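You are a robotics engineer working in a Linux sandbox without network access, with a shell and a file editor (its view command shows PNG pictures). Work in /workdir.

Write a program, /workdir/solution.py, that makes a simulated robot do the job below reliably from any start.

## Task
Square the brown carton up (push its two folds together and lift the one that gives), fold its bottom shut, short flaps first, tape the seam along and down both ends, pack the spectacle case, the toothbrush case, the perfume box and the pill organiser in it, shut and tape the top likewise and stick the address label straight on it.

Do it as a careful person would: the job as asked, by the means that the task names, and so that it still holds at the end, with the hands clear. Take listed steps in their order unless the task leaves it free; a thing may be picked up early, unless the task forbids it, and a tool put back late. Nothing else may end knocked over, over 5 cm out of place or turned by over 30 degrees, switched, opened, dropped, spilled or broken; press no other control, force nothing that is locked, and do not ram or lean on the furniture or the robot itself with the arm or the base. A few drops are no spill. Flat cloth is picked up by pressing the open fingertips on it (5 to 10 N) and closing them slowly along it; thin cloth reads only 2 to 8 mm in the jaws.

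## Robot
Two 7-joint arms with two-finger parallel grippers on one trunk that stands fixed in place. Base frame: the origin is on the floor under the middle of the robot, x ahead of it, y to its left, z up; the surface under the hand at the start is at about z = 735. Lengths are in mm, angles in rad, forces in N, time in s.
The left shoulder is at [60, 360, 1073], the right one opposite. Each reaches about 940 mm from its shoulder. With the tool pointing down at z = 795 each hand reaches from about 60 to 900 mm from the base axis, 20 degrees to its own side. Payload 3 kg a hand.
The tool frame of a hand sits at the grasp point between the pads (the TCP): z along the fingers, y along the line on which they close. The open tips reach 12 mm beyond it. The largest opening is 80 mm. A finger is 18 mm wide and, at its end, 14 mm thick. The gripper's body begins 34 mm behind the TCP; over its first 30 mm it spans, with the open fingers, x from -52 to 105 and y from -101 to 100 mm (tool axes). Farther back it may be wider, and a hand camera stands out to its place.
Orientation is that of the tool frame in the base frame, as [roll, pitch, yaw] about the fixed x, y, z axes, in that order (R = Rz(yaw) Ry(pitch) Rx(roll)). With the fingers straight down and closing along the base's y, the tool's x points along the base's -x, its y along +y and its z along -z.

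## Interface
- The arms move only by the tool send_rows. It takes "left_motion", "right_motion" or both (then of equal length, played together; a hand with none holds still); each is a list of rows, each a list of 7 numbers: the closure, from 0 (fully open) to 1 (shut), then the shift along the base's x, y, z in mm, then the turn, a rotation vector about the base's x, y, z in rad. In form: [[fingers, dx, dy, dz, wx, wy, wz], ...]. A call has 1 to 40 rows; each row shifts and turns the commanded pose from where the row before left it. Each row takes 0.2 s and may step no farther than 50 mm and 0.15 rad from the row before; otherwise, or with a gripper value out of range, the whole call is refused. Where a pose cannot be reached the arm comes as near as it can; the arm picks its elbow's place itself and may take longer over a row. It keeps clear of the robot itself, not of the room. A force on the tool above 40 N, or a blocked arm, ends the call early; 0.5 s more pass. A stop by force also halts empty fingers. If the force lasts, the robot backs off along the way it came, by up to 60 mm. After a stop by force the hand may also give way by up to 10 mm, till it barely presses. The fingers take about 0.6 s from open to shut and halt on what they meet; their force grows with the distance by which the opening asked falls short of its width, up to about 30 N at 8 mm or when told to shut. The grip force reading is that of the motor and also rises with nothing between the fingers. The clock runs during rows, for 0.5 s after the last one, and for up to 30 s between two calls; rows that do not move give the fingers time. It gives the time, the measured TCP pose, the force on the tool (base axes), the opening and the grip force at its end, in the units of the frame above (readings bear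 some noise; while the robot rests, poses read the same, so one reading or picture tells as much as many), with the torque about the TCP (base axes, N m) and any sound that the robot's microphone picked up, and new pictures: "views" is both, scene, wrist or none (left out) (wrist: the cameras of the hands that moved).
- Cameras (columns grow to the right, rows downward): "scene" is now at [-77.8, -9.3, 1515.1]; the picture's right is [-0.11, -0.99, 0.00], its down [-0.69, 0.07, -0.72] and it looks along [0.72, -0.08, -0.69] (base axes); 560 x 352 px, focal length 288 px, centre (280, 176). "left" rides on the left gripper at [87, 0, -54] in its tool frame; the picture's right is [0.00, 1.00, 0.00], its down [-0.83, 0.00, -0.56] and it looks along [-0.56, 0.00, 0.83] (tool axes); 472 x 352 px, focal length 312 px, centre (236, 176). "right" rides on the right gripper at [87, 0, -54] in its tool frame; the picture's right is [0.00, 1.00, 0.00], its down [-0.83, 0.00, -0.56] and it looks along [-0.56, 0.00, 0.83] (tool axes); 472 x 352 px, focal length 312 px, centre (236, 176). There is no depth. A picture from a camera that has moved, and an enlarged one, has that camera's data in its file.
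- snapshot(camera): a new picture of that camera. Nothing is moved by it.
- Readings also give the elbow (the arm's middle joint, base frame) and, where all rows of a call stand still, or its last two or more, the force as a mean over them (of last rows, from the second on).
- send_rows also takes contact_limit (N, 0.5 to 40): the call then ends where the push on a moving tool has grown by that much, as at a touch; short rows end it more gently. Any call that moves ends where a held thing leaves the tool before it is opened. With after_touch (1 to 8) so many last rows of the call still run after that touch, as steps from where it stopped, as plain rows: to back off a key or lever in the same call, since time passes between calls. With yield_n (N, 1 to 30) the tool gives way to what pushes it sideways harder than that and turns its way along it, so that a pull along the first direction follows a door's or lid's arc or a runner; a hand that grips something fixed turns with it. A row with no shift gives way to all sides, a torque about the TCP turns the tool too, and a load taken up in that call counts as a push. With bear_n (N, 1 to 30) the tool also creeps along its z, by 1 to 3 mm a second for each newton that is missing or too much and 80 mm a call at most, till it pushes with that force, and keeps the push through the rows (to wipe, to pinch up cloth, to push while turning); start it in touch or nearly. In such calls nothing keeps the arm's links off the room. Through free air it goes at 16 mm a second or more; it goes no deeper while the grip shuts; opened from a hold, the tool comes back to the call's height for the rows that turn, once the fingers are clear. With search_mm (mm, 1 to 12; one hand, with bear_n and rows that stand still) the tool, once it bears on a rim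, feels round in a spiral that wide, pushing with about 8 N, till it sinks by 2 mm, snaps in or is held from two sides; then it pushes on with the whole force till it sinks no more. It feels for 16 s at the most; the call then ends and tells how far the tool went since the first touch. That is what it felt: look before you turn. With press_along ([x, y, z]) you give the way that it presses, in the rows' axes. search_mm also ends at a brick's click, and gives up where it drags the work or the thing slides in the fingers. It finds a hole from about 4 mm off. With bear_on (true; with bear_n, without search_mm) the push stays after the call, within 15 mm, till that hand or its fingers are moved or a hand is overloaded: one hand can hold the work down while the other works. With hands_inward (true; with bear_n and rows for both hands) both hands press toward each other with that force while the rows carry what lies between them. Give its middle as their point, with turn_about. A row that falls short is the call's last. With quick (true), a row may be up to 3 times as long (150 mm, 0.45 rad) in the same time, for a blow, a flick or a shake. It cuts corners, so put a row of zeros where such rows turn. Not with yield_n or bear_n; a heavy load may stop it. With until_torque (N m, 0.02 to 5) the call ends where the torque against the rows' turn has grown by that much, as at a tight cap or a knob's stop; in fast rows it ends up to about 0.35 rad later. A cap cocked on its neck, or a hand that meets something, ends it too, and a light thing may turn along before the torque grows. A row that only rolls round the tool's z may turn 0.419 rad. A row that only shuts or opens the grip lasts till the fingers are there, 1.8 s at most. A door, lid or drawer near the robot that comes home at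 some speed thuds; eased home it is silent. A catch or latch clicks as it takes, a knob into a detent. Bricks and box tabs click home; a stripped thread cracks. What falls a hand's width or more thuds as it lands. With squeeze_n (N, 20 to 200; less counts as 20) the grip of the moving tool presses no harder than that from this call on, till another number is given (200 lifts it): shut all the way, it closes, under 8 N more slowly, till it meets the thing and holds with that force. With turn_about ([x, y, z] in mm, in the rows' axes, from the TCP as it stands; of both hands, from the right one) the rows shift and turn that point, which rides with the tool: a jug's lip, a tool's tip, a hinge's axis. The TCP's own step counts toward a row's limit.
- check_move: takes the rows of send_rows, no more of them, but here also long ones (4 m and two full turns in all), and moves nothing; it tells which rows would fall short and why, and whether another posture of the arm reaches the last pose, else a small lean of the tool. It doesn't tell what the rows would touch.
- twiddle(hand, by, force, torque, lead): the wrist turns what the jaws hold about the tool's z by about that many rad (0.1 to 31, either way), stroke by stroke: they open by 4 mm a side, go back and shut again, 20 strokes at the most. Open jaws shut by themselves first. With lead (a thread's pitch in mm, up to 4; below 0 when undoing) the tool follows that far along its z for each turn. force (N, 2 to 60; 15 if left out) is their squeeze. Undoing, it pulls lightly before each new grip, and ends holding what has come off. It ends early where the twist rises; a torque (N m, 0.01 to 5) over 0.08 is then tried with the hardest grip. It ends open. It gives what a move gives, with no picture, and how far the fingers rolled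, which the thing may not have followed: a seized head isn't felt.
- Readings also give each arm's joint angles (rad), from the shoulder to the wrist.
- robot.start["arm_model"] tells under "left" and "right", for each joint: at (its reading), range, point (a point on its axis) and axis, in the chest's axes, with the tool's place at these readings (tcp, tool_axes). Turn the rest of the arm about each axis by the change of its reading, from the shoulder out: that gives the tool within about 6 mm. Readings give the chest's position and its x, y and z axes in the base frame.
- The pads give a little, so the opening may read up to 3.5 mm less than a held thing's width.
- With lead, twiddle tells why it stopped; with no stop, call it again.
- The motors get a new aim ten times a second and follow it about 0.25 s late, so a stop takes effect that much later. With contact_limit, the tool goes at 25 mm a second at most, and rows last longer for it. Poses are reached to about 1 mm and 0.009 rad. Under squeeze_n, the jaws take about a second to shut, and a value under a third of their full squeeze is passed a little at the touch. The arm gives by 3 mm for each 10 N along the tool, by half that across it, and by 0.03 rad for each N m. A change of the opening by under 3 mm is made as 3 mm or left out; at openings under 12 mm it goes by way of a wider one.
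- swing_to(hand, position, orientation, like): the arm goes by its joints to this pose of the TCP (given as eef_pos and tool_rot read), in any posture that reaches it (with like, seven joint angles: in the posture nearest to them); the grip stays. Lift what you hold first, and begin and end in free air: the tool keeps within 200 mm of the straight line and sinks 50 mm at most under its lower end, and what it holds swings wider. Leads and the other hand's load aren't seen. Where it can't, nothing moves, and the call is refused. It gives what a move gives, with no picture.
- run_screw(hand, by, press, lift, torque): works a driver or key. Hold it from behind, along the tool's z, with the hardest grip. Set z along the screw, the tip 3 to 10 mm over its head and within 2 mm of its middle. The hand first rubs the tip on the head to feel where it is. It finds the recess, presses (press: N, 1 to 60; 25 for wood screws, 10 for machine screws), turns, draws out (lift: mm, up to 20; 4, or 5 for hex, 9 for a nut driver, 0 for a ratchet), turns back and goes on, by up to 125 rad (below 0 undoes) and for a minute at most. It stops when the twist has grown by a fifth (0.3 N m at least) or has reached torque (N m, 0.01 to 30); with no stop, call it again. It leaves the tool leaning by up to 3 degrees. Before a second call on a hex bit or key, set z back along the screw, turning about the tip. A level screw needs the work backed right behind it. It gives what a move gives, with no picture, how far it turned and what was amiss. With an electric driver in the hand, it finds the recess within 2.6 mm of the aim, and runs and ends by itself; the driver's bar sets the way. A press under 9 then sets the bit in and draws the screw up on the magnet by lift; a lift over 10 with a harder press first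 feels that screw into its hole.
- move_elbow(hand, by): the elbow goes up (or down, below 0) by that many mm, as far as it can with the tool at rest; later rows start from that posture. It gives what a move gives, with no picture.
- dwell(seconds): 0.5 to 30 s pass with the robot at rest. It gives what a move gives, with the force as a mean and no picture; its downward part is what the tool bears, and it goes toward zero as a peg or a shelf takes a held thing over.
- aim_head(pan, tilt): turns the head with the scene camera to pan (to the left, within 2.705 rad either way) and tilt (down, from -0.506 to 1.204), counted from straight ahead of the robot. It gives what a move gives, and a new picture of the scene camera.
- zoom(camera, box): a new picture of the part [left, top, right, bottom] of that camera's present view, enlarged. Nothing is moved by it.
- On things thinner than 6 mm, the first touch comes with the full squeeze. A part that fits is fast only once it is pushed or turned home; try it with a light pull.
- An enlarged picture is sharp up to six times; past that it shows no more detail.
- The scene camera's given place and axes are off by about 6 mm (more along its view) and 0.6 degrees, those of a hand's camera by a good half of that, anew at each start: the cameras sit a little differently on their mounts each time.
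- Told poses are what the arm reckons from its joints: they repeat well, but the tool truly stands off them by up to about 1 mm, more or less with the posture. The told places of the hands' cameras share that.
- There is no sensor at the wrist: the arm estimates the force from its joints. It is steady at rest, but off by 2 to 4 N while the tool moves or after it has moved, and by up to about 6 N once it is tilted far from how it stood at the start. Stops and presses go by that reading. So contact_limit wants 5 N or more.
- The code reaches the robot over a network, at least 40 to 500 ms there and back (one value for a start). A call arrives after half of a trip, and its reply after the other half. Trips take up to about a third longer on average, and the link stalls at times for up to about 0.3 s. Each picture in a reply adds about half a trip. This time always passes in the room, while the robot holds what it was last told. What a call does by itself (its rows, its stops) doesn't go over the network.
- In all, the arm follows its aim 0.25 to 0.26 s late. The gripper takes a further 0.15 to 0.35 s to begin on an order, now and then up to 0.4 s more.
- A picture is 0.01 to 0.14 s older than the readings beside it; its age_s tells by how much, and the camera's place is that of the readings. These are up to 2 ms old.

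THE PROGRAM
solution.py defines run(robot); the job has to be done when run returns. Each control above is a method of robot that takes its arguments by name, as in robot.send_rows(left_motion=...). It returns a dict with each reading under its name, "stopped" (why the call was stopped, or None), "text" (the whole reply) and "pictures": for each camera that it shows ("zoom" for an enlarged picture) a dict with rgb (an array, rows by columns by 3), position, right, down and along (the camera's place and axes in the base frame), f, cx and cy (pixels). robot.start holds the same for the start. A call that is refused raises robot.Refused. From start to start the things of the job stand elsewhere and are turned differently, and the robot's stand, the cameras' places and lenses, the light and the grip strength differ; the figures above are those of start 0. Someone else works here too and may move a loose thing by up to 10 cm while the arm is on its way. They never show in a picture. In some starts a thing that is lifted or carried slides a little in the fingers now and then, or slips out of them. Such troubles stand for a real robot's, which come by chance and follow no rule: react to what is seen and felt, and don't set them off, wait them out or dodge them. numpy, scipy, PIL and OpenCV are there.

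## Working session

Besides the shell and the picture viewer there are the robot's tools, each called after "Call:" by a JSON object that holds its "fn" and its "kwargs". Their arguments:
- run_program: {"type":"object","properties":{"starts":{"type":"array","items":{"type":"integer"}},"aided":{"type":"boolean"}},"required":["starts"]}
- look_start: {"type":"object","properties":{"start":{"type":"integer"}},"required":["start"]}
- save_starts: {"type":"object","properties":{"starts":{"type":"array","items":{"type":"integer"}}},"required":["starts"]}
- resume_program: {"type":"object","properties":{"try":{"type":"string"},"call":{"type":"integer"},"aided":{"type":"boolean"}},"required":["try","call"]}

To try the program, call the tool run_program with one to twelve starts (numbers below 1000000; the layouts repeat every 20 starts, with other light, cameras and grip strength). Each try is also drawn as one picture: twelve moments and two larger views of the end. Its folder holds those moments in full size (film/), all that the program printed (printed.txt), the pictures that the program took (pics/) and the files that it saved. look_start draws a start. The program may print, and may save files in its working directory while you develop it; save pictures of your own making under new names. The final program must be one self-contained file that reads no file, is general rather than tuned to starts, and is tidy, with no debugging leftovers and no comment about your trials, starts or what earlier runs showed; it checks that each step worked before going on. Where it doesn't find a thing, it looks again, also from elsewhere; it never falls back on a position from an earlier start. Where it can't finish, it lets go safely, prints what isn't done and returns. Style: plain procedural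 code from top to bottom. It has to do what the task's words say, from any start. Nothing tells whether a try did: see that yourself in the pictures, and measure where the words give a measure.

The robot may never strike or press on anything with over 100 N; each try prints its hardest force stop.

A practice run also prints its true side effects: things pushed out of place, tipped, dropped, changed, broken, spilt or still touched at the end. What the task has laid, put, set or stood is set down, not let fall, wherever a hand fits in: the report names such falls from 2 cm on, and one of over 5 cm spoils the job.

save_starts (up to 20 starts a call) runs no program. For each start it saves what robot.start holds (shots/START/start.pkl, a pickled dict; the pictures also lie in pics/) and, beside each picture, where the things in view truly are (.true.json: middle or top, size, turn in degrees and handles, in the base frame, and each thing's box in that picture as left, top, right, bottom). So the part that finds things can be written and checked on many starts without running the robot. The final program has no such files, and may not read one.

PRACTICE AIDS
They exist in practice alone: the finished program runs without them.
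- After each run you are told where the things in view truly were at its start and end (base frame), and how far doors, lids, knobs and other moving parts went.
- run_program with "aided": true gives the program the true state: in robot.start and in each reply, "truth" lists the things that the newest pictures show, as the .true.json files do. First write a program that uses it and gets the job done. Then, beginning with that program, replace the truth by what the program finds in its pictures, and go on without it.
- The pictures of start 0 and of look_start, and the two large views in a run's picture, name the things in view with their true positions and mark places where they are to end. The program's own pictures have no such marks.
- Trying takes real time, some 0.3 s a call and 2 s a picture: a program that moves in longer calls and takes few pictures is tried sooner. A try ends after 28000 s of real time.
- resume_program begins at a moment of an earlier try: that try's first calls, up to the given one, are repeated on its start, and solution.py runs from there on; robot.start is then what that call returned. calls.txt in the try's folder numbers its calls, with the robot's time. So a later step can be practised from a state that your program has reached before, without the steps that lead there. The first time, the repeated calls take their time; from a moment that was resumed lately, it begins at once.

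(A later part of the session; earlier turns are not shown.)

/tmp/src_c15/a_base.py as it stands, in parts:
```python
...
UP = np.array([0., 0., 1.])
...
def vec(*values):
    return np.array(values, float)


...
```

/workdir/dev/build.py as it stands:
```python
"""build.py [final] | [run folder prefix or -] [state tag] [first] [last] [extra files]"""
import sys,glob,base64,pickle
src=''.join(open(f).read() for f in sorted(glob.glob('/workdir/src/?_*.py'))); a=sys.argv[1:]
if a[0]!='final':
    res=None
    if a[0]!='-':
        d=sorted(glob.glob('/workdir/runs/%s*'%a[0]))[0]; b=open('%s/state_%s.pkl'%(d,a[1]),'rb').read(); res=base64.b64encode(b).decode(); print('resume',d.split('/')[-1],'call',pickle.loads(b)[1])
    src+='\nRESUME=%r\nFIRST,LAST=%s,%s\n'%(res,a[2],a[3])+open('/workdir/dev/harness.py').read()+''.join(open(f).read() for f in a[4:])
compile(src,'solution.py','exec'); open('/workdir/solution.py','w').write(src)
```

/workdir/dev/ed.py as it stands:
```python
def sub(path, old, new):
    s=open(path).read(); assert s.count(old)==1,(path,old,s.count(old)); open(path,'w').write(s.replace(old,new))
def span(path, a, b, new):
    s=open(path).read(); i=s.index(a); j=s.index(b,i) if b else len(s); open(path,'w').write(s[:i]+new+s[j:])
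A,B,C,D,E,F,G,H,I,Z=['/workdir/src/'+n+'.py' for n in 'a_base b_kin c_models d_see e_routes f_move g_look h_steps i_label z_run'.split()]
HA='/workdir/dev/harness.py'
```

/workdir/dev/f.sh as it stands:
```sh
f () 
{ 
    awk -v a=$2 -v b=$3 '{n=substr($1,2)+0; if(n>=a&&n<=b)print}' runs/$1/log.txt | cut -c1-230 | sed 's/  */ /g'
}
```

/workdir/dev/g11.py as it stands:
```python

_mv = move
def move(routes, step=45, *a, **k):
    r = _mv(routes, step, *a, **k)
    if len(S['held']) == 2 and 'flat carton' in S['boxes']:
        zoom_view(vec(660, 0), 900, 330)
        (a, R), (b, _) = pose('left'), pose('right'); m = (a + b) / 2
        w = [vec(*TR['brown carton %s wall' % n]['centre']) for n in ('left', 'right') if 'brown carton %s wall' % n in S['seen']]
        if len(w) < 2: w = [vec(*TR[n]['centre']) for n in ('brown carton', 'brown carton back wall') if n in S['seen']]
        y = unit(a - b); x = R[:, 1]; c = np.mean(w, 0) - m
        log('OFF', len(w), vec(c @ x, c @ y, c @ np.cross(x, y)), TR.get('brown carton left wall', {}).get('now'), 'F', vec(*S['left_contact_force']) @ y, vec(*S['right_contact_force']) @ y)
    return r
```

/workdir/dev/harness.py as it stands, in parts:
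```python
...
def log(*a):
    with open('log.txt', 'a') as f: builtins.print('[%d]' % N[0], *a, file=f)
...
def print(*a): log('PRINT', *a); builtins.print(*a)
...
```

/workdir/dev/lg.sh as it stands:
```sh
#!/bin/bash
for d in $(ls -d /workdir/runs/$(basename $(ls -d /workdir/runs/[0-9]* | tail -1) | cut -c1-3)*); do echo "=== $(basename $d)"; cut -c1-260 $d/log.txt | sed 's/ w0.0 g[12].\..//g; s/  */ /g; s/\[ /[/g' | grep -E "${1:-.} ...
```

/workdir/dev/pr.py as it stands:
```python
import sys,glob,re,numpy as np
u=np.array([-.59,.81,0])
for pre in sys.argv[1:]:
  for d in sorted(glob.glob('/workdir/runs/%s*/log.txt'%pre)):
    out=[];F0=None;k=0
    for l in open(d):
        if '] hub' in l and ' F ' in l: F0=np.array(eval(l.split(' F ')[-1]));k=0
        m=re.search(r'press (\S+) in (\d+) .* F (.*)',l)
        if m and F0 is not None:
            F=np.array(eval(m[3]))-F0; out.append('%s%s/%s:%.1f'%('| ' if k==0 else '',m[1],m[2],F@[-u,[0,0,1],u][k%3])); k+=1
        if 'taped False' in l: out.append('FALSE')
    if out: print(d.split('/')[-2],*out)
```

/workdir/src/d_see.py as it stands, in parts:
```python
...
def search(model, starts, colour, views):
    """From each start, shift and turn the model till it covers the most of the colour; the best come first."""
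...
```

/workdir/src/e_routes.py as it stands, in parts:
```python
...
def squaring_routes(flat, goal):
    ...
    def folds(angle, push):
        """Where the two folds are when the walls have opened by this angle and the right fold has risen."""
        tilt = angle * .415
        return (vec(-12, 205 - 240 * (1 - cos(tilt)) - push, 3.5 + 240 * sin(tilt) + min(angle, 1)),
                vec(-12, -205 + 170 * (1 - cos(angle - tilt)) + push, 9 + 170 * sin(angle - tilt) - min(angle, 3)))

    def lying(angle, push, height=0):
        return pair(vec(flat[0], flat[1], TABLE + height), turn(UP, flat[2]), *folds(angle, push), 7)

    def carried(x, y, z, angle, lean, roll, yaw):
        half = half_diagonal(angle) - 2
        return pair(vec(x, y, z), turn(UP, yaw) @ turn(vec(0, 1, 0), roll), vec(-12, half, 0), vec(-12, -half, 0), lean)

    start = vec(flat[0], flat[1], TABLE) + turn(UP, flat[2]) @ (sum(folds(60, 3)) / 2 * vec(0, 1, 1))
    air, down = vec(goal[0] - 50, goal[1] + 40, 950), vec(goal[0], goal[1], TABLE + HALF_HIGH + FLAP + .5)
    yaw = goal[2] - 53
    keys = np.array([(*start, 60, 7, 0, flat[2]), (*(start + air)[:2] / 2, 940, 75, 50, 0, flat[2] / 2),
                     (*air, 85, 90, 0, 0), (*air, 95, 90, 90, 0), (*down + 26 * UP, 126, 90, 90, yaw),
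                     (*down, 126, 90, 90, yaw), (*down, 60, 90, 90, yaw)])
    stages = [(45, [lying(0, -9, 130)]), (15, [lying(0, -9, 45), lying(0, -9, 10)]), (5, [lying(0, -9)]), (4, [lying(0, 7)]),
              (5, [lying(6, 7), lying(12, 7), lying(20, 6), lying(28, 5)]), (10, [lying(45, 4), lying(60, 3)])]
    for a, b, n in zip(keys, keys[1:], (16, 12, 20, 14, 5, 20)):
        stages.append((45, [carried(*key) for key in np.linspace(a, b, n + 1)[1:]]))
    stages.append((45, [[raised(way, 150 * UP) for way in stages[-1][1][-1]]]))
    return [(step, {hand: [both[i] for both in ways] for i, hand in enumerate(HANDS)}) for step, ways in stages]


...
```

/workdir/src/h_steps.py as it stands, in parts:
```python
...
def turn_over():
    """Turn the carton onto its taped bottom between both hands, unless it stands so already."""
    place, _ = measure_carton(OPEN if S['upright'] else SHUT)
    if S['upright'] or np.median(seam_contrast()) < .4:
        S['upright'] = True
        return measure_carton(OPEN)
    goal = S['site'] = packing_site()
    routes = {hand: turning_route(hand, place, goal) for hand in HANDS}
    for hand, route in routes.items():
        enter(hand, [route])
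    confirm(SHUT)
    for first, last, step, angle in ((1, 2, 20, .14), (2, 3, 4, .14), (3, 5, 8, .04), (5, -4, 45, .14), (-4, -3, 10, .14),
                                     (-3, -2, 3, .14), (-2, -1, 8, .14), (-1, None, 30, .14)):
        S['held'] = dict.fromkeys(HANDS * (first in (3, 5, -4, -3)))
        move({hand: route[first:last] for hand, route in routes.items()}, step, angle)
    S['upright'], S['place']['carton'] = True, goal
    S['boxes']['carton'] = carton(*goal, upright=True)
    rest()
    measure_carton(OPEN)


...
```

Call:
{"fn": "run_program", "kwargs": {"starts": [69,83,80,84,79], "aided": true}}

```text
start 69: the program ran to its end; ended at 123 s after 66 calls; force stops 0; side effects: none; picture: runs/134_start69/film.png
truly, at the start (base frame, mm): spectacle case middle [595.0, 297.0, 752.0], turned -89.0 degrees; brown carton inside top [692.0, 53.0, 823.0], turned -90.0 degrees; toothbrush case middle [692.0, -372.0, 748.0], turned -92.0 degrees; perfume box middle [735.0, 301.0, 753.0], turned 102.0 degrees; pill organiser middle [617.0, -357.0, 746.0], turned -93.0 degrees; address label middle [837.0, 313.0, 810.0], turned -90.0 degrees; brown carton back bottom flap middle [643.0, -117.0, 747.0], turned to 0.0 degrees (shut 90.0, open 0.0); brown carton back wall middle [737.0, -117.0, 747.0], turned to 178.0 degrees (shut 90.0, open 0.0); brown carton back top flap middle [831.0, -117.0, 747.0], turned to 0.0 degrees (shut 90.0, open 0.0); brown carton front bottom flap middle [643.0, 53.0, 737.0], turned to 0.0 degrees (shut 90.0, open 0.0); brown carton left bottom flap middle [647.0, 88.0, 744.0], turned to 0.0 degrees (shut 90.0, open 0.0); brown carton left wall middle [737.0, 88.0, 744.0], turned to 2.0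 degrees (shut 90.0, open 0.0); red tape gun middle [846.0, -396.0, 764.0], turned -80.0 degrees; brown carton front top flap middle [831.0, 53.0, 737.0], turned to 0.0 degrees (shut 90.0, open 0.0)
truly, at the end (base frame, mm): brown carton middle [627.0, 49.0, 871.0], turned -134.0 degrees; spectacle case middle [595.0, 297.0, 752.0], turned -89.0 degrees; brown carton inside top [688.0, -12.0, 916.0], turned -134.0 degrees; toothbrush case middle [692.0, -372.0, 748.0], turned -92.0 degrees; perfume box middle [735.0, 301.0, 753.0], turned 102.0 degrees; pill organiser middle [617.0, -357.0, 746.0], turned -93.0 degrees; address label middle [837.0, 313.0, 810.0], turned -90.0 degrees
truly, parts that move: brown carton back bottom flap turns from 90 (shut) to 0 (open) degrees: 0 at the start, 0 to 0 on the way, 0 at the end; brown carton back wall turns from 90 (shut) to 0 (open) degrees: 178 at the start, 69.3 to 178 on the way, 102 at the end; brown carton back top flap turns from 90 (shut) to 0 (open) degrees: 0 at the start, 0 to 0.8 on the way, 0.3 at the end; brown carton front bottom flap turns from 90 (shut) to 0 (open) degrees: 0 at the start, 0 to 0.1 on the way, 0.1 at the end; brown carton left bottom flap turns from 90 (shut) to 0 (open) degrees: 0 at the start, 0 to 0 on the way, 0 at the end; brown carton left wall turns from 90 (shut) to 0 (open) degrees: 2 at the start, 2 to 110.7 on the way, 78 at the end; brown carton front top flap turns from 90 (shut) to 0 (open) degrees: 0 at the start, -0.1 to 0 on the way, 0 at the end; brown carton left top flap turns from 90 (shut) to 0 (open) degrees: 0 at the start, 0 to 0 on the way, 0 at the end

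start 83: the program ran to its end; ended at 126 s after 83 calls; force stops 0; side effects: none; picture: runs/134_start83/film.png
truly, at the start (base frame, mm): brown carton middle [737.0, 53.0, 737.0], turned -90.0 degrees; spectacle case middle [622.0, 313.0, 752.0], turned -88.0 degrees; brown carton inside top [692.0, 53.0, 823.0], turned -90.0 degrees; toothbrush case middle [692.0, -372.0, 748.0], turned -92.0 degrees; perfume box middle [723.0, 221.0, 753.0], turned -14.0 degrees; pill organiser middle [617.0, -357.0, 746.0], turned -93.0 degrees; address label middle [837.0, 313.0, 810.0], turned -90.0 degrees; brown carton back bottom flap middle [643.0, -117.0, 747.0], turned to 0.0 degrees (shut 90.0, open 0.0); brown carton back wall middle [737.0, -117.0, 747.0], turned to 178.0 degrees (shut 90.0, open 0.0); brown carton left bottom flap middle [647.0, 88.0, 744.0], turned to 0.0 degrees (shut 90.0, open 0.0); brown carton front bottom flap middle [643.0, 53.0, 737.0], turned to 0.0 degrees (shut 90.0, open 0.0); brown carton back top flap middle [831.0, -117.0, 747.0], turned to 0.0 degrees (shut 90.0, open 0.0); brown carton left wall middle [737.0, 88.0, 744.0], turned to 2.0 degrees (shut 90.0, open 0.0); label feeder middle [863.0, 313.0, 772.0], turned -90.0 degrees; brown carton front top flap middle [831.0, 53.0, 737.0], turned to 0.0 degrees (shut 90.0, open 0.0); red tape gun middle [846.0, -396.0, 764.0], turned -80.0 degrees
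truly, at the end (base frame, mm): brown carton middle [603.0, 14.0, 871.0], turned -116.0 degrees; spectacle case middle [622.0, 313.0, 752.0], turned -88.0 degrees; brown carton inside top [681.0, -24.0, 916.0], turned -116.0 degrees; toothbrush case middle [692.0, -372.0, 748.0], turned -92.0 degrees; perfume box middle [724.0, 253.0, 753.0], turned -15.0 degrees; pill organiser middle [617.0, -357.0, 746.0], turned -93.0 degrees; address label middle [837.0, 313.0, 810.0], turned -90.0 degrees
truly, parts that move: brown carton back bottom flap turns from 90 (shut) to 0 (open) degrees: 0 at the start, 0 to 0 on the way, 0 at the end; brown carton back wall turns from 90 (shut) to 0 (open) degrees: 178 at the start, 50.4 to 178 on the way, 86.3 at the end; brown carton left bottom flap turns from 90 (shut) to 0 (open) degrees: 0 at the start, 0 to 0 on the way, 0 at the end; brown carton front bottom flap turns from 90 (shut) to 0 (open) degrees: 0 at the start, 0 to 0 on the way, 0 at the end; brown carton back top flap turns from 90 (shut) to 0 (open) degrees: 0 at the start, 0 to 0 on the way, 0 at the end; brown carton left wall turns from 90 (shut) to 0 (open) degrees: 2 at the start, 2 to 129.6 on the way, 93.7 at the end; brown carton front top flap turns from 90 (shut) to 0 (open) degrees: 0 at the start, 0 to 0 on the way, 0 at the end; brown carton left top flap turns from 90 (shut) to 0 (open) degrees: 0 at the start, 0 to 0 on the way, 0 at the end

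start 80: the program ran to its end; ended at 162 s after 94 calls; force stops 0; side effects: none; picture: runs/134_start80/film.png
truly, at the start (base frame, mm): brown carton middle [703.0, -30.0, 737.0], turned -99.0 degrees; spectacle case middle [616.0, 215.0, 752.0], turned -89.0 degrees; brown carton inside top [659.0, -24.0, 823.0], turned -99.0 degrees; toothbrush case middle [669.0, -424.0, 748.0], turned -88.0 degrees; perfume box middle [706.0, 298.0, 753.0], turned -166.0 degrees; pill organiser middle [606.0, -430.0, 746.0], turned 81.0 degrees; address label middle [848.0, 165.0, 810.0], turned -89.0 degrees; brown carton back bottom flap middle [585.0, -184.0, 747.0], turned to 0.0 degrees (shut 90.0, open 0.0); brown carton back wall middle [678.0, -198.0, 747.0], turned to 178.0 degrees (shut 90.0, open 0.0); brown carton front bottom flap middle [610.0, -16.0, 737.0], turned to 0.0 degrees (shut 90.0, open 0.0); brown carton left bottom flap middle [619.0, 18.0, 744.0], turned to 0.0 degrees (shut 90.0, open 0.0); brown carton back top flap middle [770.0, -212.0, 747.0], turned to 0.0 degrees (shut 90.0, open 0.0); label feeder middle [874.0, 165.0, 772.0], turned -89.0 degrees; brown carton left wall middle [708.0, 4.0, 744.0], turned to 2.0 degrees (shut 90.0, open 0.0); brown carton front top flap middle [796.0, -44.0, 737.0], turned to 0.0 degrees (shut 90.0, open 0.0); brown carton left top flap middle [797.0, -9.0, 744.0], turned to 0.0 degrees (shut 90.0, open 0.0)
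truly, at the end (base frame, mm): brown carton middle [603.0, -61.0, 871.0], turned -116.0 degrees; spectacle case middle [616.0, 215.0, 752.0], turned -89.0 degrees; brown carton inside top [681.0, -99.0, 916.0], turned -116.0 degrees; toothbrush case middle [712.0, -465.0, 748.0], turned -89.0 degrees; perfume box middle [706.0, 298.0, 753.0], turned -166.0 degrees; pill organiser middle [606.0, -430.0, 746.0], turned 81.0 degrees; address label middle [848.0, 165.0, 810.0], turned -89.0 degrees; brown carton right bottom flap middle [630.0, -204.0, 961.0], turned to -0.0 degrees (shut 90.0, open 0.0)
truly, parts that move: brown carton back bottom flap turns from 90 (shut) to 0 (open) degrees: 0 at the start, 0 to 0 on the way, 0 at the end; brown carton back wall turns from 90 (shut) to 0 (open) degrees: 178 at the start, 50.6 to 178 on the way, 86.6 at the end; brown carton front bottom flap turns from 90 (shut) to 0 (open) degrees: 0 at the start, 0 to 0 on the way, 0 at the end; brown carton left bottom flap turns from 90 (shut) to 0 (open) degrees: 0 at the start, 0 to 0 on the way, 0 at the end; brown carton back top flap turns from 90 (shut) to 0 (open) degrees: 0 at the start, 0 to 0 on the way, 0 at the end; brown carton left wall turns from 90 (shut) to 0 (open) degrees: 2 at the start, 2 to 129.4 on the way, 93.4 at the end; brown carton front top flap turns from 90 (shut) to 0 (open) degrees: 0 at the start, 0 to 0 on the way, 0 at the end; brown carton left top flap turns from 90 (shut) to 0 (open) degrees: 0 at the start, 0 to 0 on the way, 0 at the end

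start 84: the program ran to its end; ended at 117 s after 66 calls; force stops 0; side effects: none; picture: runs/134_start84/film.png
truly, at the start (base frame, mm): brown carton middle [705.0, 61.0, 737.0], turned -91.0 degrees; spectacle case middle [610.0, 357.0, 752.0], turned -79.0 degrees; brown carton inside top [660.0, 62.0, 823.0], turned -91.0 degrees; toothbrush case middle [692.0, -372.0, 748.0], turned -92.0 degrees; perfume box middle [723.0, 288.0, 753.0], turned -150.0 degrees; pill organiser middle [628.0, -419.0, 746.0], turned -95.0 degrees; address label middle [882.0, 314.0, 810.0], turned -84.0 degrees; brown carton left bottom flap middle [616.0, 98.0, 744.0], turned to 0.0 degrees (shut 90.0, open 0.0); brown carton back bottom flap middle [607.0, -107.0, 747.0], turned to 0.0 degrees (shut 90.0, open 0.0); brown carton front bottom flap middle [611.0, 63.0, 737.0], turned to 0.0 degrees (shut 90.0, open 0.0); brown carton left wall middle [706.0, 96.0, 744.0], turned to 2.0 degrees (shut 90.0, open 0.0); brown carton back wall middle [701.0, -109.0, 747.0], turned to 178.0 degrees (shut 90.0, open 0.0); brown carton left top flap middle [796.0, 94.0, 744.0], turned to 0.0 degrees (shut 90.0, open 0.0); brown carton front top flap middle [799.0, 59.0, 737.0], turned to 0.0 degrees (shut 90.0, open 0.0); brown carton back top flap middle [795.0, -111.0, 747.0], turned to 0.0 degrees (shut 90.0, open 0.0)
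truly, at the end (base frame, mm): brown carton middle [603.0, 7.0, 871.0], turned -116.0 degrees; spectacle case middle [610.0, 357.0, 752.0], turned -79.0 degrees; brown carton inside top [681.0, -31.0, 916.0], turned -116.0 degrees; toothbrush case middle [692.0, -372.0, 748.0], turned -92.0 degrees; perfume box middle [723.0, 288.0, 753.0], turned -150.0 degrees; pill organiser middle [628.0, -419.0, 746.0], turned -95.0 degrees; address label middle [882.0, 314.0, 810.0], turned -84.0 degrees
truly, parts that move: brown carton left bottom flap turns from 90 (shut) to 0 (open) degrees: 0 at the start, 0 to 0 on the way, 0 at the end; brown carton back bottom flap turns from 90 (shut) to 0 (open) degrees: 0 at the start, 0 to 0 on the way, 0 at the end; brown carton front bottom flap turns from 90 (shut) to 0 (open) degrees: 0 at the start, 0 to 0 on the way, 0 at the end; brown carton left wall turns from 90 (shut) to 0 (open) degrees: 2 at the start, 2 to 129.1 on the way, 94 at the end; brown carton back wall turns from 90 (shut) to 0 (open) degrees: 178 at the start, 50.9 to 178 on the way, 86 at the end; brown carton left top flap turns from 90 (shut) to 0 (open) degrees: 0 at the start, 0 to 0 on the way, 0 at the end; brown carton front top flap turns from 90 (shut) to 0 (open) degrees: 0 at the start, 0 to 0 on the way, 0 at the end; brown carton back top flap turns from 90 (shut) to 0 (open) degrees: 0 at the start, 0 to 0 on the way, 0 at the end

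start 79: the program ran to its end; ended at 133 s after 83 calls; force stops 0; side effects: none; picture: runs/134_start79/film.png
truly, at the start (base frame, mm): brown carton middle [722.0, -76.0, 737.0], turned -96.0 degrees; spectacle case middle [617.0, 146.0, 752.0], turned -92.0 degrees; brown carton inside top [678.0, -71.0, 823.0], turned -96.0 degrees; toothbrush case middle [732.0, -461.0, 748.0], turned -107.0 degrees; perfume box middle [752.0, 290.0, 753.0], turned -64.0 degrees; pill organiser middle [619.0, -421.0, 746.0], turned 76.0 degrees; address label middle [878.0, 208.0, 810.0], turned -106.0 degrees; brown carton back bottom flap middle [612.0, -235.0, 747.0], turned to 0.0 degrees (shut 90.0, open 0.0); brown carton back wall middle [705.0, -245.0, 747.0], turned to 178.0 degrees (shut 90.0, open 0.0); brown carton left bottom flap middle [637.0, -32.0, 744.0], turned to 0.0 degrees (shut 90.0, open 0.0); brown carton front bottom flap middle [629.0, -66.0, 737.0], turned to 0.0 degrees (shut 90.0, open 0.0); brown carton left wall middle [726.0, -41.0, 744.0], turned to 2.0 degrees (shut 90.0, open 0.0); brown carton back top flap middle [799.0, -254.0, 747.0], turned to 0.0 degrees (shut 90.0, open 0.0); brown carton left top flap middle [815.0, -50.0, 744.0], turned to 0.0 degrees (shut 90.0, open 0.0); label feeder middle [903.0, 201.0, 772.0], turned -106.0 degrees; brown carton front top flap middle [816.0, -85.0, 737.0], turned to 0.0 degrees (shut 90.0, open 0.0)
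truly, at the end (base frame, mm): brown carton middle [622.0, -28.0, 871.0], turned -123.0 degrees; spectacle case middle [617.0, 146.0, 752.0], turned -92.0 degrees; brown carton inside top [695.0, -75.0, 916.0], turned -123.0 degrees; toothbrush case middle [733.0, -461.0, 748.0], turned -108.0 degrees; perfume box middle [752.0, 290.0, 753.0], turned -64.0 degrees; pill organiser middle [587.0, -442.0, 746.0], turned 76.0 degrees; address label middle [878.0, 208.0, 810.0], turned -106.0 degrees
truly, parts that move: brown carton back bottom flap turns from 90 (shut) to 0 (open) degrees: 0 at the start, 0 to 0 on the way, 0 at the end; brown carton back wall turns from 90 (shut) to 0 (open) degrees: 178 at the start, 50.5 to 178 on the way, 90.7 at the end; brown carton left bottom flap turns from 90 (shut) to 0 (open) degrees: 0 at the start, 0 to 0 on the way, 0 at the end; brown carton front bottom flap turns from 90 (shut) to 0 (open) degrees: 0 at the start, 0 to 0 on the way, 0 at the end; brown carton left wall turns from 90 (shut) to 0 (open) degrees: 2 at the start, 2 to 129.5 on the way, 89.3 at the end; brown carton back top flap turns from 90 (shut) to 0 (open) degrees: 0 at the start, 0 to 0.1 on the way, 0.1 at the end; brown carton left top flap turns from 90 (shut) to 0 (open) degrees: 0 at the start, 0 to 0 on the way, 0 at the end; brown carton front top flap turns from 90 (shut) to 0 (open) degrees: 0 at the start, 0 to 0 on the way, -0 at the end
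```

```bash
cd /workdir && dev/lg.sh 'OFF|PRINT' | sed 's/ F .*//' | cut -c1-100
```

```text
=== 134_start69
[52] OFF 2 [12.7 0.1 -1.2] 76.8
[54] OFF 2 [16.1 0.2 6.1] 88.5
[56] OFF 2 [17.2 0.5 -5.9] 98.0
[58] OFF 2 [38.2 0.8 2.7] 110.5
[60] OFF 2 [12.2 0.7 2.2] 104.4
[62] OFF 2 [12.5 -0.9 -1. ] 78.0
[64] OFF 2 [162. -1.2 -0.6] 78.0
=== 134_start79
[69] OFF 2 [13.3 0. -1.3] 76.2
[71] OFF 2 [11. 0.5 6.2] 88.2
[73] OFF 2 [12.2 0.3 2.9] 98.3
[75] OFF 2 [14.7 0. 3.5] 129.4
[77] OFF 2 [12.6 6.3 12.6] 124.8
[79] OFF 2 [12.8 17.8 22.2] 89.3
[81] OFF 2 [162.1 17.8 23.8] 89.3
=== 134_start80
[80] OFF 2 [13.6 -0.4 -1.9] 76.6
[82] OFF 2 [11.1 -0. 5.9] 88.5
[84] OFF 2 [10.9 0.3 6.1] 98.4
[86] OFF 2 [12.9 0.7 5.9] 129.4
[88] OFF 2 [12.3 0.4 5.6] 129.4
[90] OFF 2 [12. 1.4 7.5] 93.4
[92] OFF 2 [161.5 1.5 7.7] 93.4
=== 134_start83
[69] OFF 2 [11.6 0.3 -1.5] 76.3
[71] OFF 2 [10.8 0.4 5.9] 88.6
[73] OFF 2 [12. 0.6 6.7] 98.3
[75] OFF 2 [15. 0.6 6.1] 129.6
[77] OFF 2 [12.7 0.7 6.5] 129.3
[79] OFF 2 [12.5 1.9 8.2] 93.7
[81] OFF 2 [161.9 1.7 8.9] 93.7
=== 134_start84
[52] OFF 2 [9.4 0.1 -1. ] 76.1
[54] OFF 2 [9.3 0.9 5.9] 88.1
[56] OFF 2 [10.3 0.7 5.8] 98.3
[58] OFF 2 [11.4 0.5 6.2] 129.1
[60] OFF 2 [12.6 0. 6. ] 129.0
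[62] OFF 2 [11.6 1.8 8.5] 94.0
[64] OFF 2 [161.5 2.1 9.7] 94.0
```

```bash
cd /workdir && dev/lg.sh 'OFF' | sed 's/OFF.*\] / /' | awk '/===/{printf "\n%s ",$2;next}{printf "%s:%.1f ",$2,($4-$5)/2}'; cp -r src /tmp/src_c16; python3 - <<'E'
exec(open('/workdir/dev/ed.py').read())
sub(E,"""    keys = np.array([(*start, 60, 7, 0, flat[2]), (*(start + air)[:2] / 2, 940, 75, 50, 0, flat[2] / 2),
                     (*air, 85, 90, 0, 0), (*air, 95, 90, 90, 0), (*down + 26 * UP, 126, 90, 90, yaw),
                     (*down, 126, 90, 90, yaw), (*down, 60, 90, 90, yaw)])""",
"""    keys = np.array([(*start, 52, 7, 0, flat[2]), (*(start + air)[:2] / 2, 930, 62, 50, 0, flat[2] / 2),
                     (*air, 69, 90, 0, 0), (*air, 77, 90, 90, 0), (*down + 26 * UP, 83, 90, 90, yaw),
                     (*down + 3 * UP, 88, 90, 90, yaw), (*down, 126, 90, 90, yaw), (*down, 60, 90, 90, yaw)])""")
sub(E,"folds(60, 3)","folds(52, 3)")
sub(E,"[lying(45, 4), lying(60, 3)]","[lying(40, 4), lying(52, 3)]")
sub(E,"(16, 12, 20, 14, 5, 20)","(16, 12, 20, 10, 5, 16, 20)")
sub(E,"goal[1] + 40, 950)","goal[1] + 40, 940)")
s=open(E).read().replace("vec(-12, ","vec(-7, ");open(E,'w').write(s)
sub(H,"(-2, -1, 8, .14)","(-2, -1, 3, .14)")
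E
grep -c "vec(-7, " src/e_routes.py; python3 dev/build.py 129_start69 1 1 3 dev/g11.py
```

```text
134_start69 76.8:1.0 88.5:1.5 98.0:1.9 110.5:2.0 104.4:0.8 78.0:-0.8 78.0:0.0 
134_start79 76.2:2.4 88.2:2.2 98.3:1.8 129.4:1.7 124.8:1.0 89.3:0.0 89.3:-0.6 
134_start80 76.6:1.0 88.5:0.1 98.4:-0.4 129.4:0.8 129.4:0.2 93.4:-2.6 93.4:-0.4 
134_start83 76.3:1.6 88.6:-0.2 98.3:-0.6 129.6:-0.2 129.3:-0.4 93.7:-1.7 93.7:-1.2 
134_start84 76.1:2.3 88.1:1.0 98.3:1.7 129.1:0.3 129.0:0.6 94.0:-1.6 94.0:-0.1 3
resume 129_start69 call 36
```

Call:
{"fn": "resume_program", "kwargs": {"try": "129_start69", "call": 36, "aided": true}}

```text
start 69: the program ran to its end; ended at 162 s after 50 calls; force stops 0; side effects: none; picture: runs/135_start69/film.png
truly, at the start (base frame, mm): spectacle case middle [595.0, 297.0, 752.0], turned -89.0 degrees; brown carton inside top [692.0, 53.0, 823.0], turned -90.0 degrees; toothbrush case middle [692.0, -372.0, 748.0], turned -92.0 degrees; perfume box middle [735.0, 301.0, 753.0], turned 102.0 degrees; pill organiser middle [617.0, -357.0, 746.0], turned -93.0 degrees; address label middle [837.0, 313.0, 810.0], turned -90.0 degrees; brown carton back bottom flap middle [643.0, -117.0, 747.0], turned to 0.0 degrees (shut 90.0, open 0.0); brown carton back wall middle [737.0, -117.0, 747.0], turned to 178.0 degrees (shut 90.0, open 0.0); brown carton back top flap middle [831.0, -117.0, 747.0], turned to 0.0 degrees (shut 90.0, open 0.0); brown carton front bottom flap middle [643.0, 53.0, 737.0], turned to 0.0 degrees (shut 90.0, open 0.0); brown carton left bottom flap middle [647.0, 88.0, 744.0], turned to 0.0 degrees (shut 90.0, open 0.0); brown carton left wall middle [737.0, 88.0, 744.0], turned to 2.0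 degrees (shut 90.0, open 0.0); red tape gun middle [846.0, -396.0, 764.0], turned -80.0 degrees; brown carton front top flap middle [831.0, 53.0, 737.0], turned to 0.0 degrees (shut 90.0, open 0.0)
truly, at the end (base frame, mm): brown carton middle [600.0, 16.0, 871.0], turned -115.0 degrees; spectacle case middle [594.0, 347.0, 752.0], turned -89.0 degrees; brown carton inside top [679.0, -21.0, 916.0], turned -115.0 degrees; toothbrush case middle [692.0, -372.0, 748.0], turned -92.0 degrees; perfume box middle [735.0, 301.0, 753.0], turned 102.0 degrees; pill organiser middle [617.0, -357.0, 746.0], turned -93.0 degrees; address label middle [837.0, 313.0, 810.0], turned -90.0 degrees
truly, parts that move: brown carton back bottom flap turns from 90 (shut) to 0 (open) degrees: 0 at the start, 0 to 0 on the way, 0 at the end; brown carton back wall turns from 90 (shut) to 0 (open) degrees: 178 at the start, 50.5 to 178 on the way, 90.2 at the end; brown carton back top flap turns from 90 (shut) to 0 (open) degrees: 0 at the start, -0.2 to 0 on the way, -0.2 at the end; brown carton front bottom flap turns from 90 (shut) to 0 (open) degrees: 0 at the start, 0 to 0 on the way, -0 at the end; brown carton left bottom flap turns from 90 (shut) to 0 (open) degrees: 0 at the start, 0 to 0 on the way, 0 at the end; brown carton left wall turns from 90 (shut) to 0 (open) degrees: 2 at the start, 2 to 129.5 on the way, 89.8 at the end; brown carton front top flap turns from 90 (shut) to 0 (open) degrees: 0 at the start, 0 to 0 on the way, 0 at the end; brown carton left top flap turns from 90 (shut) to 0 (open) degrees: 0 at the start, 0 to 0 on the way, 0 at the end
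```

```bash
cd /workdir && dev/lg.sh 'OFF|PRINT|carton \[' | cut -c1-100
```

```text
=== 135_start69
[37] flat carton [735.9 -31.8 -0.5] err [-1.1 0.2 -0.5] [0.99]
[69] OFF 2 [7.6 -0. -1.1] 63.4 F -0.30320421473531306 -2.192462441943321
[71] OFF 2 [20.2 0.4 6.5] 72.7 F 0.30595109640266227 -4.21823704799478
[73] OFF 2 [20.8 -0.2 3.4] 80.6 F 2.003513341897572 -2.6149326446665224
[75] OFF 2 [20.9 0.4 3.8] 86.6 F 0.17473205189489682 -3.620027045100954
[77] OFF 2 [10.8 0.9 3.1] 91.4 F 1.1313354859550881 -4.800352717555252
[79] OFF 2 [7.6 0. 2.9] 129.5 F 0.4284998885695413 -3.45865885563275
[81] OFF 2 [7.2 0.6 3.8] 89.8 F -2.2178307063131943 -1.480674506739216
[83] OFF 2 [156.9 -0.4 3.8] 89.8 F -0.7795190152455905 -2.292929383410187
[86] carton [677.1 -20.4 64. -1.3 0.2 -1.7 -0.7 -1.2] err [-1.5 0.3 -1. ] [0.96] 
```

```bash
cd /workdir && cat > dev/ev.py <<'E'
import glob,sys,collections,re
cnt=collections.Counter(); ev=collections.defaultdict(list)
for f in sorted(glob.glob('/workdir/runs/*/log.txt')):
    r=f.split('/')[-2]
    if int(r[:3])<int(sys.argv[1]): continue
    step=None
    for l in open(f):
        n=int(l[1:l.index(']')]) if l[0]=='[' and l[1].isdigit() else 0
        if '] ## ' in l: step=l.split('## ')[1].strip(); cnt[step]+=1; n0=n
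        m=re.search('(Trying again, because|FAILED) (.*)',l)
        if m and step: ev[step].append((r.replace('_start','/')+'+%d'%(n-n0),('F:' if m[1][0]=='F' else '')+re.sub(r'a (move|swing) was stopped: stopped |RuntimeError..|in row \d+ |the ','',m[2])[:32]))
for s,c in cnt.items():
    print(s,c)
    d=collections.defaultdict(list)
    for r,t in ev[s]: d[t].append(r)
    for t,r in d.items(): print('    ',t,len(r),*r[-6:])
E
python3 dev/ev.py 90; . dev/f.sh; f 129_start79 246 275
```

```text
find the things 118
     F:(left hand): force on tool passe 1 090/6+41
     F:(right hand): arm was blocked; c 2 096/49+66 120/71+129
     out of reach of right arm 40 118/75+120 118/75+122 118/75+124 119/74+275 119/74+294 119/74+313
     F:out of reach of right arm') [('e 13 117/72+74 117/73+74 118/68+87 118/71+137 118/75+126 119/74+332
     F:(right hand): held thing left to 1 115/69+47
     something was in way of fingers 4 117/75+104 117/75+123 117/75+138 118/75+94
     F:something was in way of fingers' 1 117/75+153
     tape gun is not to be seen 4 118/73+100 118/73+147 120/72+106 120/73+126
     F:tape gun is not to be seen') [(' 3 118/73+176 120/72+141 120/73+160
     tape gun cannot be taken up 6 119/71+259 119/71+344 119/71+429 119/72+147 119/72+232 119/72+319
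     F:tape gun cannot be taken up') [( 1 119/71+514
     F:(right hand): force on tool pass 1 119/72+375
     (right hand): force on tool pass 1 119/74+134
     (right hand): arm was blocked (f 1 120/71+125
     (right hand): held thing left to 1 120/72+56
open the carton 89
     carton does not stand as it shou 3 098/55+42 103/47+45 104/44+71
     (left hand): force on tool passe 5 098/55+50 098/55+57 098/55+64 098/55+75 098/55+82
     F:(left hand): force on tool passe 1 098/55+89
     flat carton is not to be seen 2 103/47+80 104/44+107
     F:flat carton is not to be seen')  2 103/47+115 104/44+143
     fingers missed spectacle case 1 106/59+9
     something is in way of fingers 2 107/44+7 109/51+24
     (right hand): held thing left to 2 110/51+26 129/80+9
     fingers missed pill organiser 1 110/65+9
square the carton up 59
     carton does not stand as it shou 2 107/54+2 129/69+2
     F:carton does not stand as it shou 2 107/54+6 129/69+6
bend the short bottom flaps in 56
fold the bottom shut 55
     tape gun does not keep still 6 098/40+96 098/40+126 098/40+156 098/51+115 098/51+161 098/51+206
     F:tape gun does not keep still') [ 2 098/40+186 098/51+250
     F:out of reach of right arm') [('e 4 098/56+58 110/64+58 110/66+53 111/66+74
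     (right hand): held thing left to 1 110/51+100
     F:(right hand): held thing left to 1 110/65+58
     something is in way of fingers 3 110/67+84 110/67+94 110/67+104
     F:something is in way of fingers') 1 110/67+114
     (right hand): arm was blocked; c 1 111/64+107
     something was in way of fingers 1 111/67+110
tape the bottom 43
     (right hand): held thing left to 5 093/51+10 109/60+48 121/69+10 129/80+48 129/84+11
     swing_to was refused: it found n 2 093/51+28 093/51+44
     F:swing_to was refused: it found n 1 093/51+60
turn the carton over 41
     (left hand): force on tool passe 1 121/69+13
     F:out of reach of left arm') [('at 1 121/69+23
     (right hand): force on tool pass 2 129/51+14 129/82+14
spread the top flaps 39
pack the spectacle case 39
     something is in way of fingers 1 109/63+7
     (left hand): held thing left too 1 129/79+10
pack the perfume box 39
     something is in way of fingers 3 093/56+7 093/56+19 093/56+31
     F:something is in way of fingers') 1 093/56+43
     out of reach of left arm 3 093/57+10 093/57+23 093/57+27
     F:out of reach of left arm') [('at 1 093/57+31
     (left hand): held thing left too 1 121/70+9
     fingers missed perfume box 1 121/73+9
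pack the toothbrush case 37
     something is in way of fingers 1 091/40+7
     (right hand): held thing left to 2 093/58+14 109/57+12
pack the pill organiser 37
     (right hand): held thing left to 1 121/79+9
fold the top shut 37
tape the top 37
     (right hand): held thing left to 2 109/51+10 121/79+37
     tape gun is not to be seen 2 121/79+85 121/79+121
     F:tape gun is not to be seen') [(' 1 121/79+201
lay the label on 36
press the label down straight 36
put the tape gun back 17
[250] carton [ 643.5 -109.4 58.3 -60.7 -0.1 -60.4 1.2 -1.3] err [-2.2 -0.1 -0.7] [0.89] 
[250] == mark 8 t=526
[250] ## pack the spectacle case
[251] carton [ 643.5 -109.4 58.3 -60.8 -0.1 -60.4 1. -1.3] err [-2.1 -0.1 -0.7] [0.9] 
[255] spectacle case ('left',) [614.4 146.1 88. ] err [-2.6 0.1 0. ] [0.63, 0.56]
[260] send_rows heard: thud | stopped in row 4 (left hand): the held thing left the tool; the commanded pose is now the measured one
[260] PRINT Trying again, because a move was stopped: stopped in row 4 (left hand): the held thing left the tool; the commanded pose is now the measured one
[266] carton [ 643.6 -109.5 58.3 -60.7 0. -60.5 1.2 -1.3] err [-2.1 -0.1 -0.7] [0.9] 
[270] inside spectacle case False
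[271] spectacle case [582.2 145.2 84.5] err [-1.8 1.2 -0.5] [0.95, 0.87]
[275] spectacle case ('left',) [582. 146.4 84.9] err [-2. 2.4 -0.1] [0.7, 0.59]
```

```bash
cd /workdir && python3 dev/build.py - - 0 17 dev/g11.py; python3 dev/pr.py 129_start75 129_start79 129_start81
```

```text
129_start75 | 12.3/5:2.2 7.1/3:7.2 18.7/7:8.1 FALSE | 12.5/4:3.3 10.5/5:4.9 20.2/7:6.5 | 21.3/7:5.2 10.2/4:5.8 21.3/7:3.5
129_start79 | 17.1/6:5.9 12.9/6:6.3 19.1/7:6.0 | 12.1/5:6.5 10.8/4:5.6 19.9/7:4.8
129_start81 | 13.7/4:4.2 10.4/4:7.6 9.7/4:8.7 | 11.0/3:5.0 12.0/4:5.5 12.8/5:6.8
```

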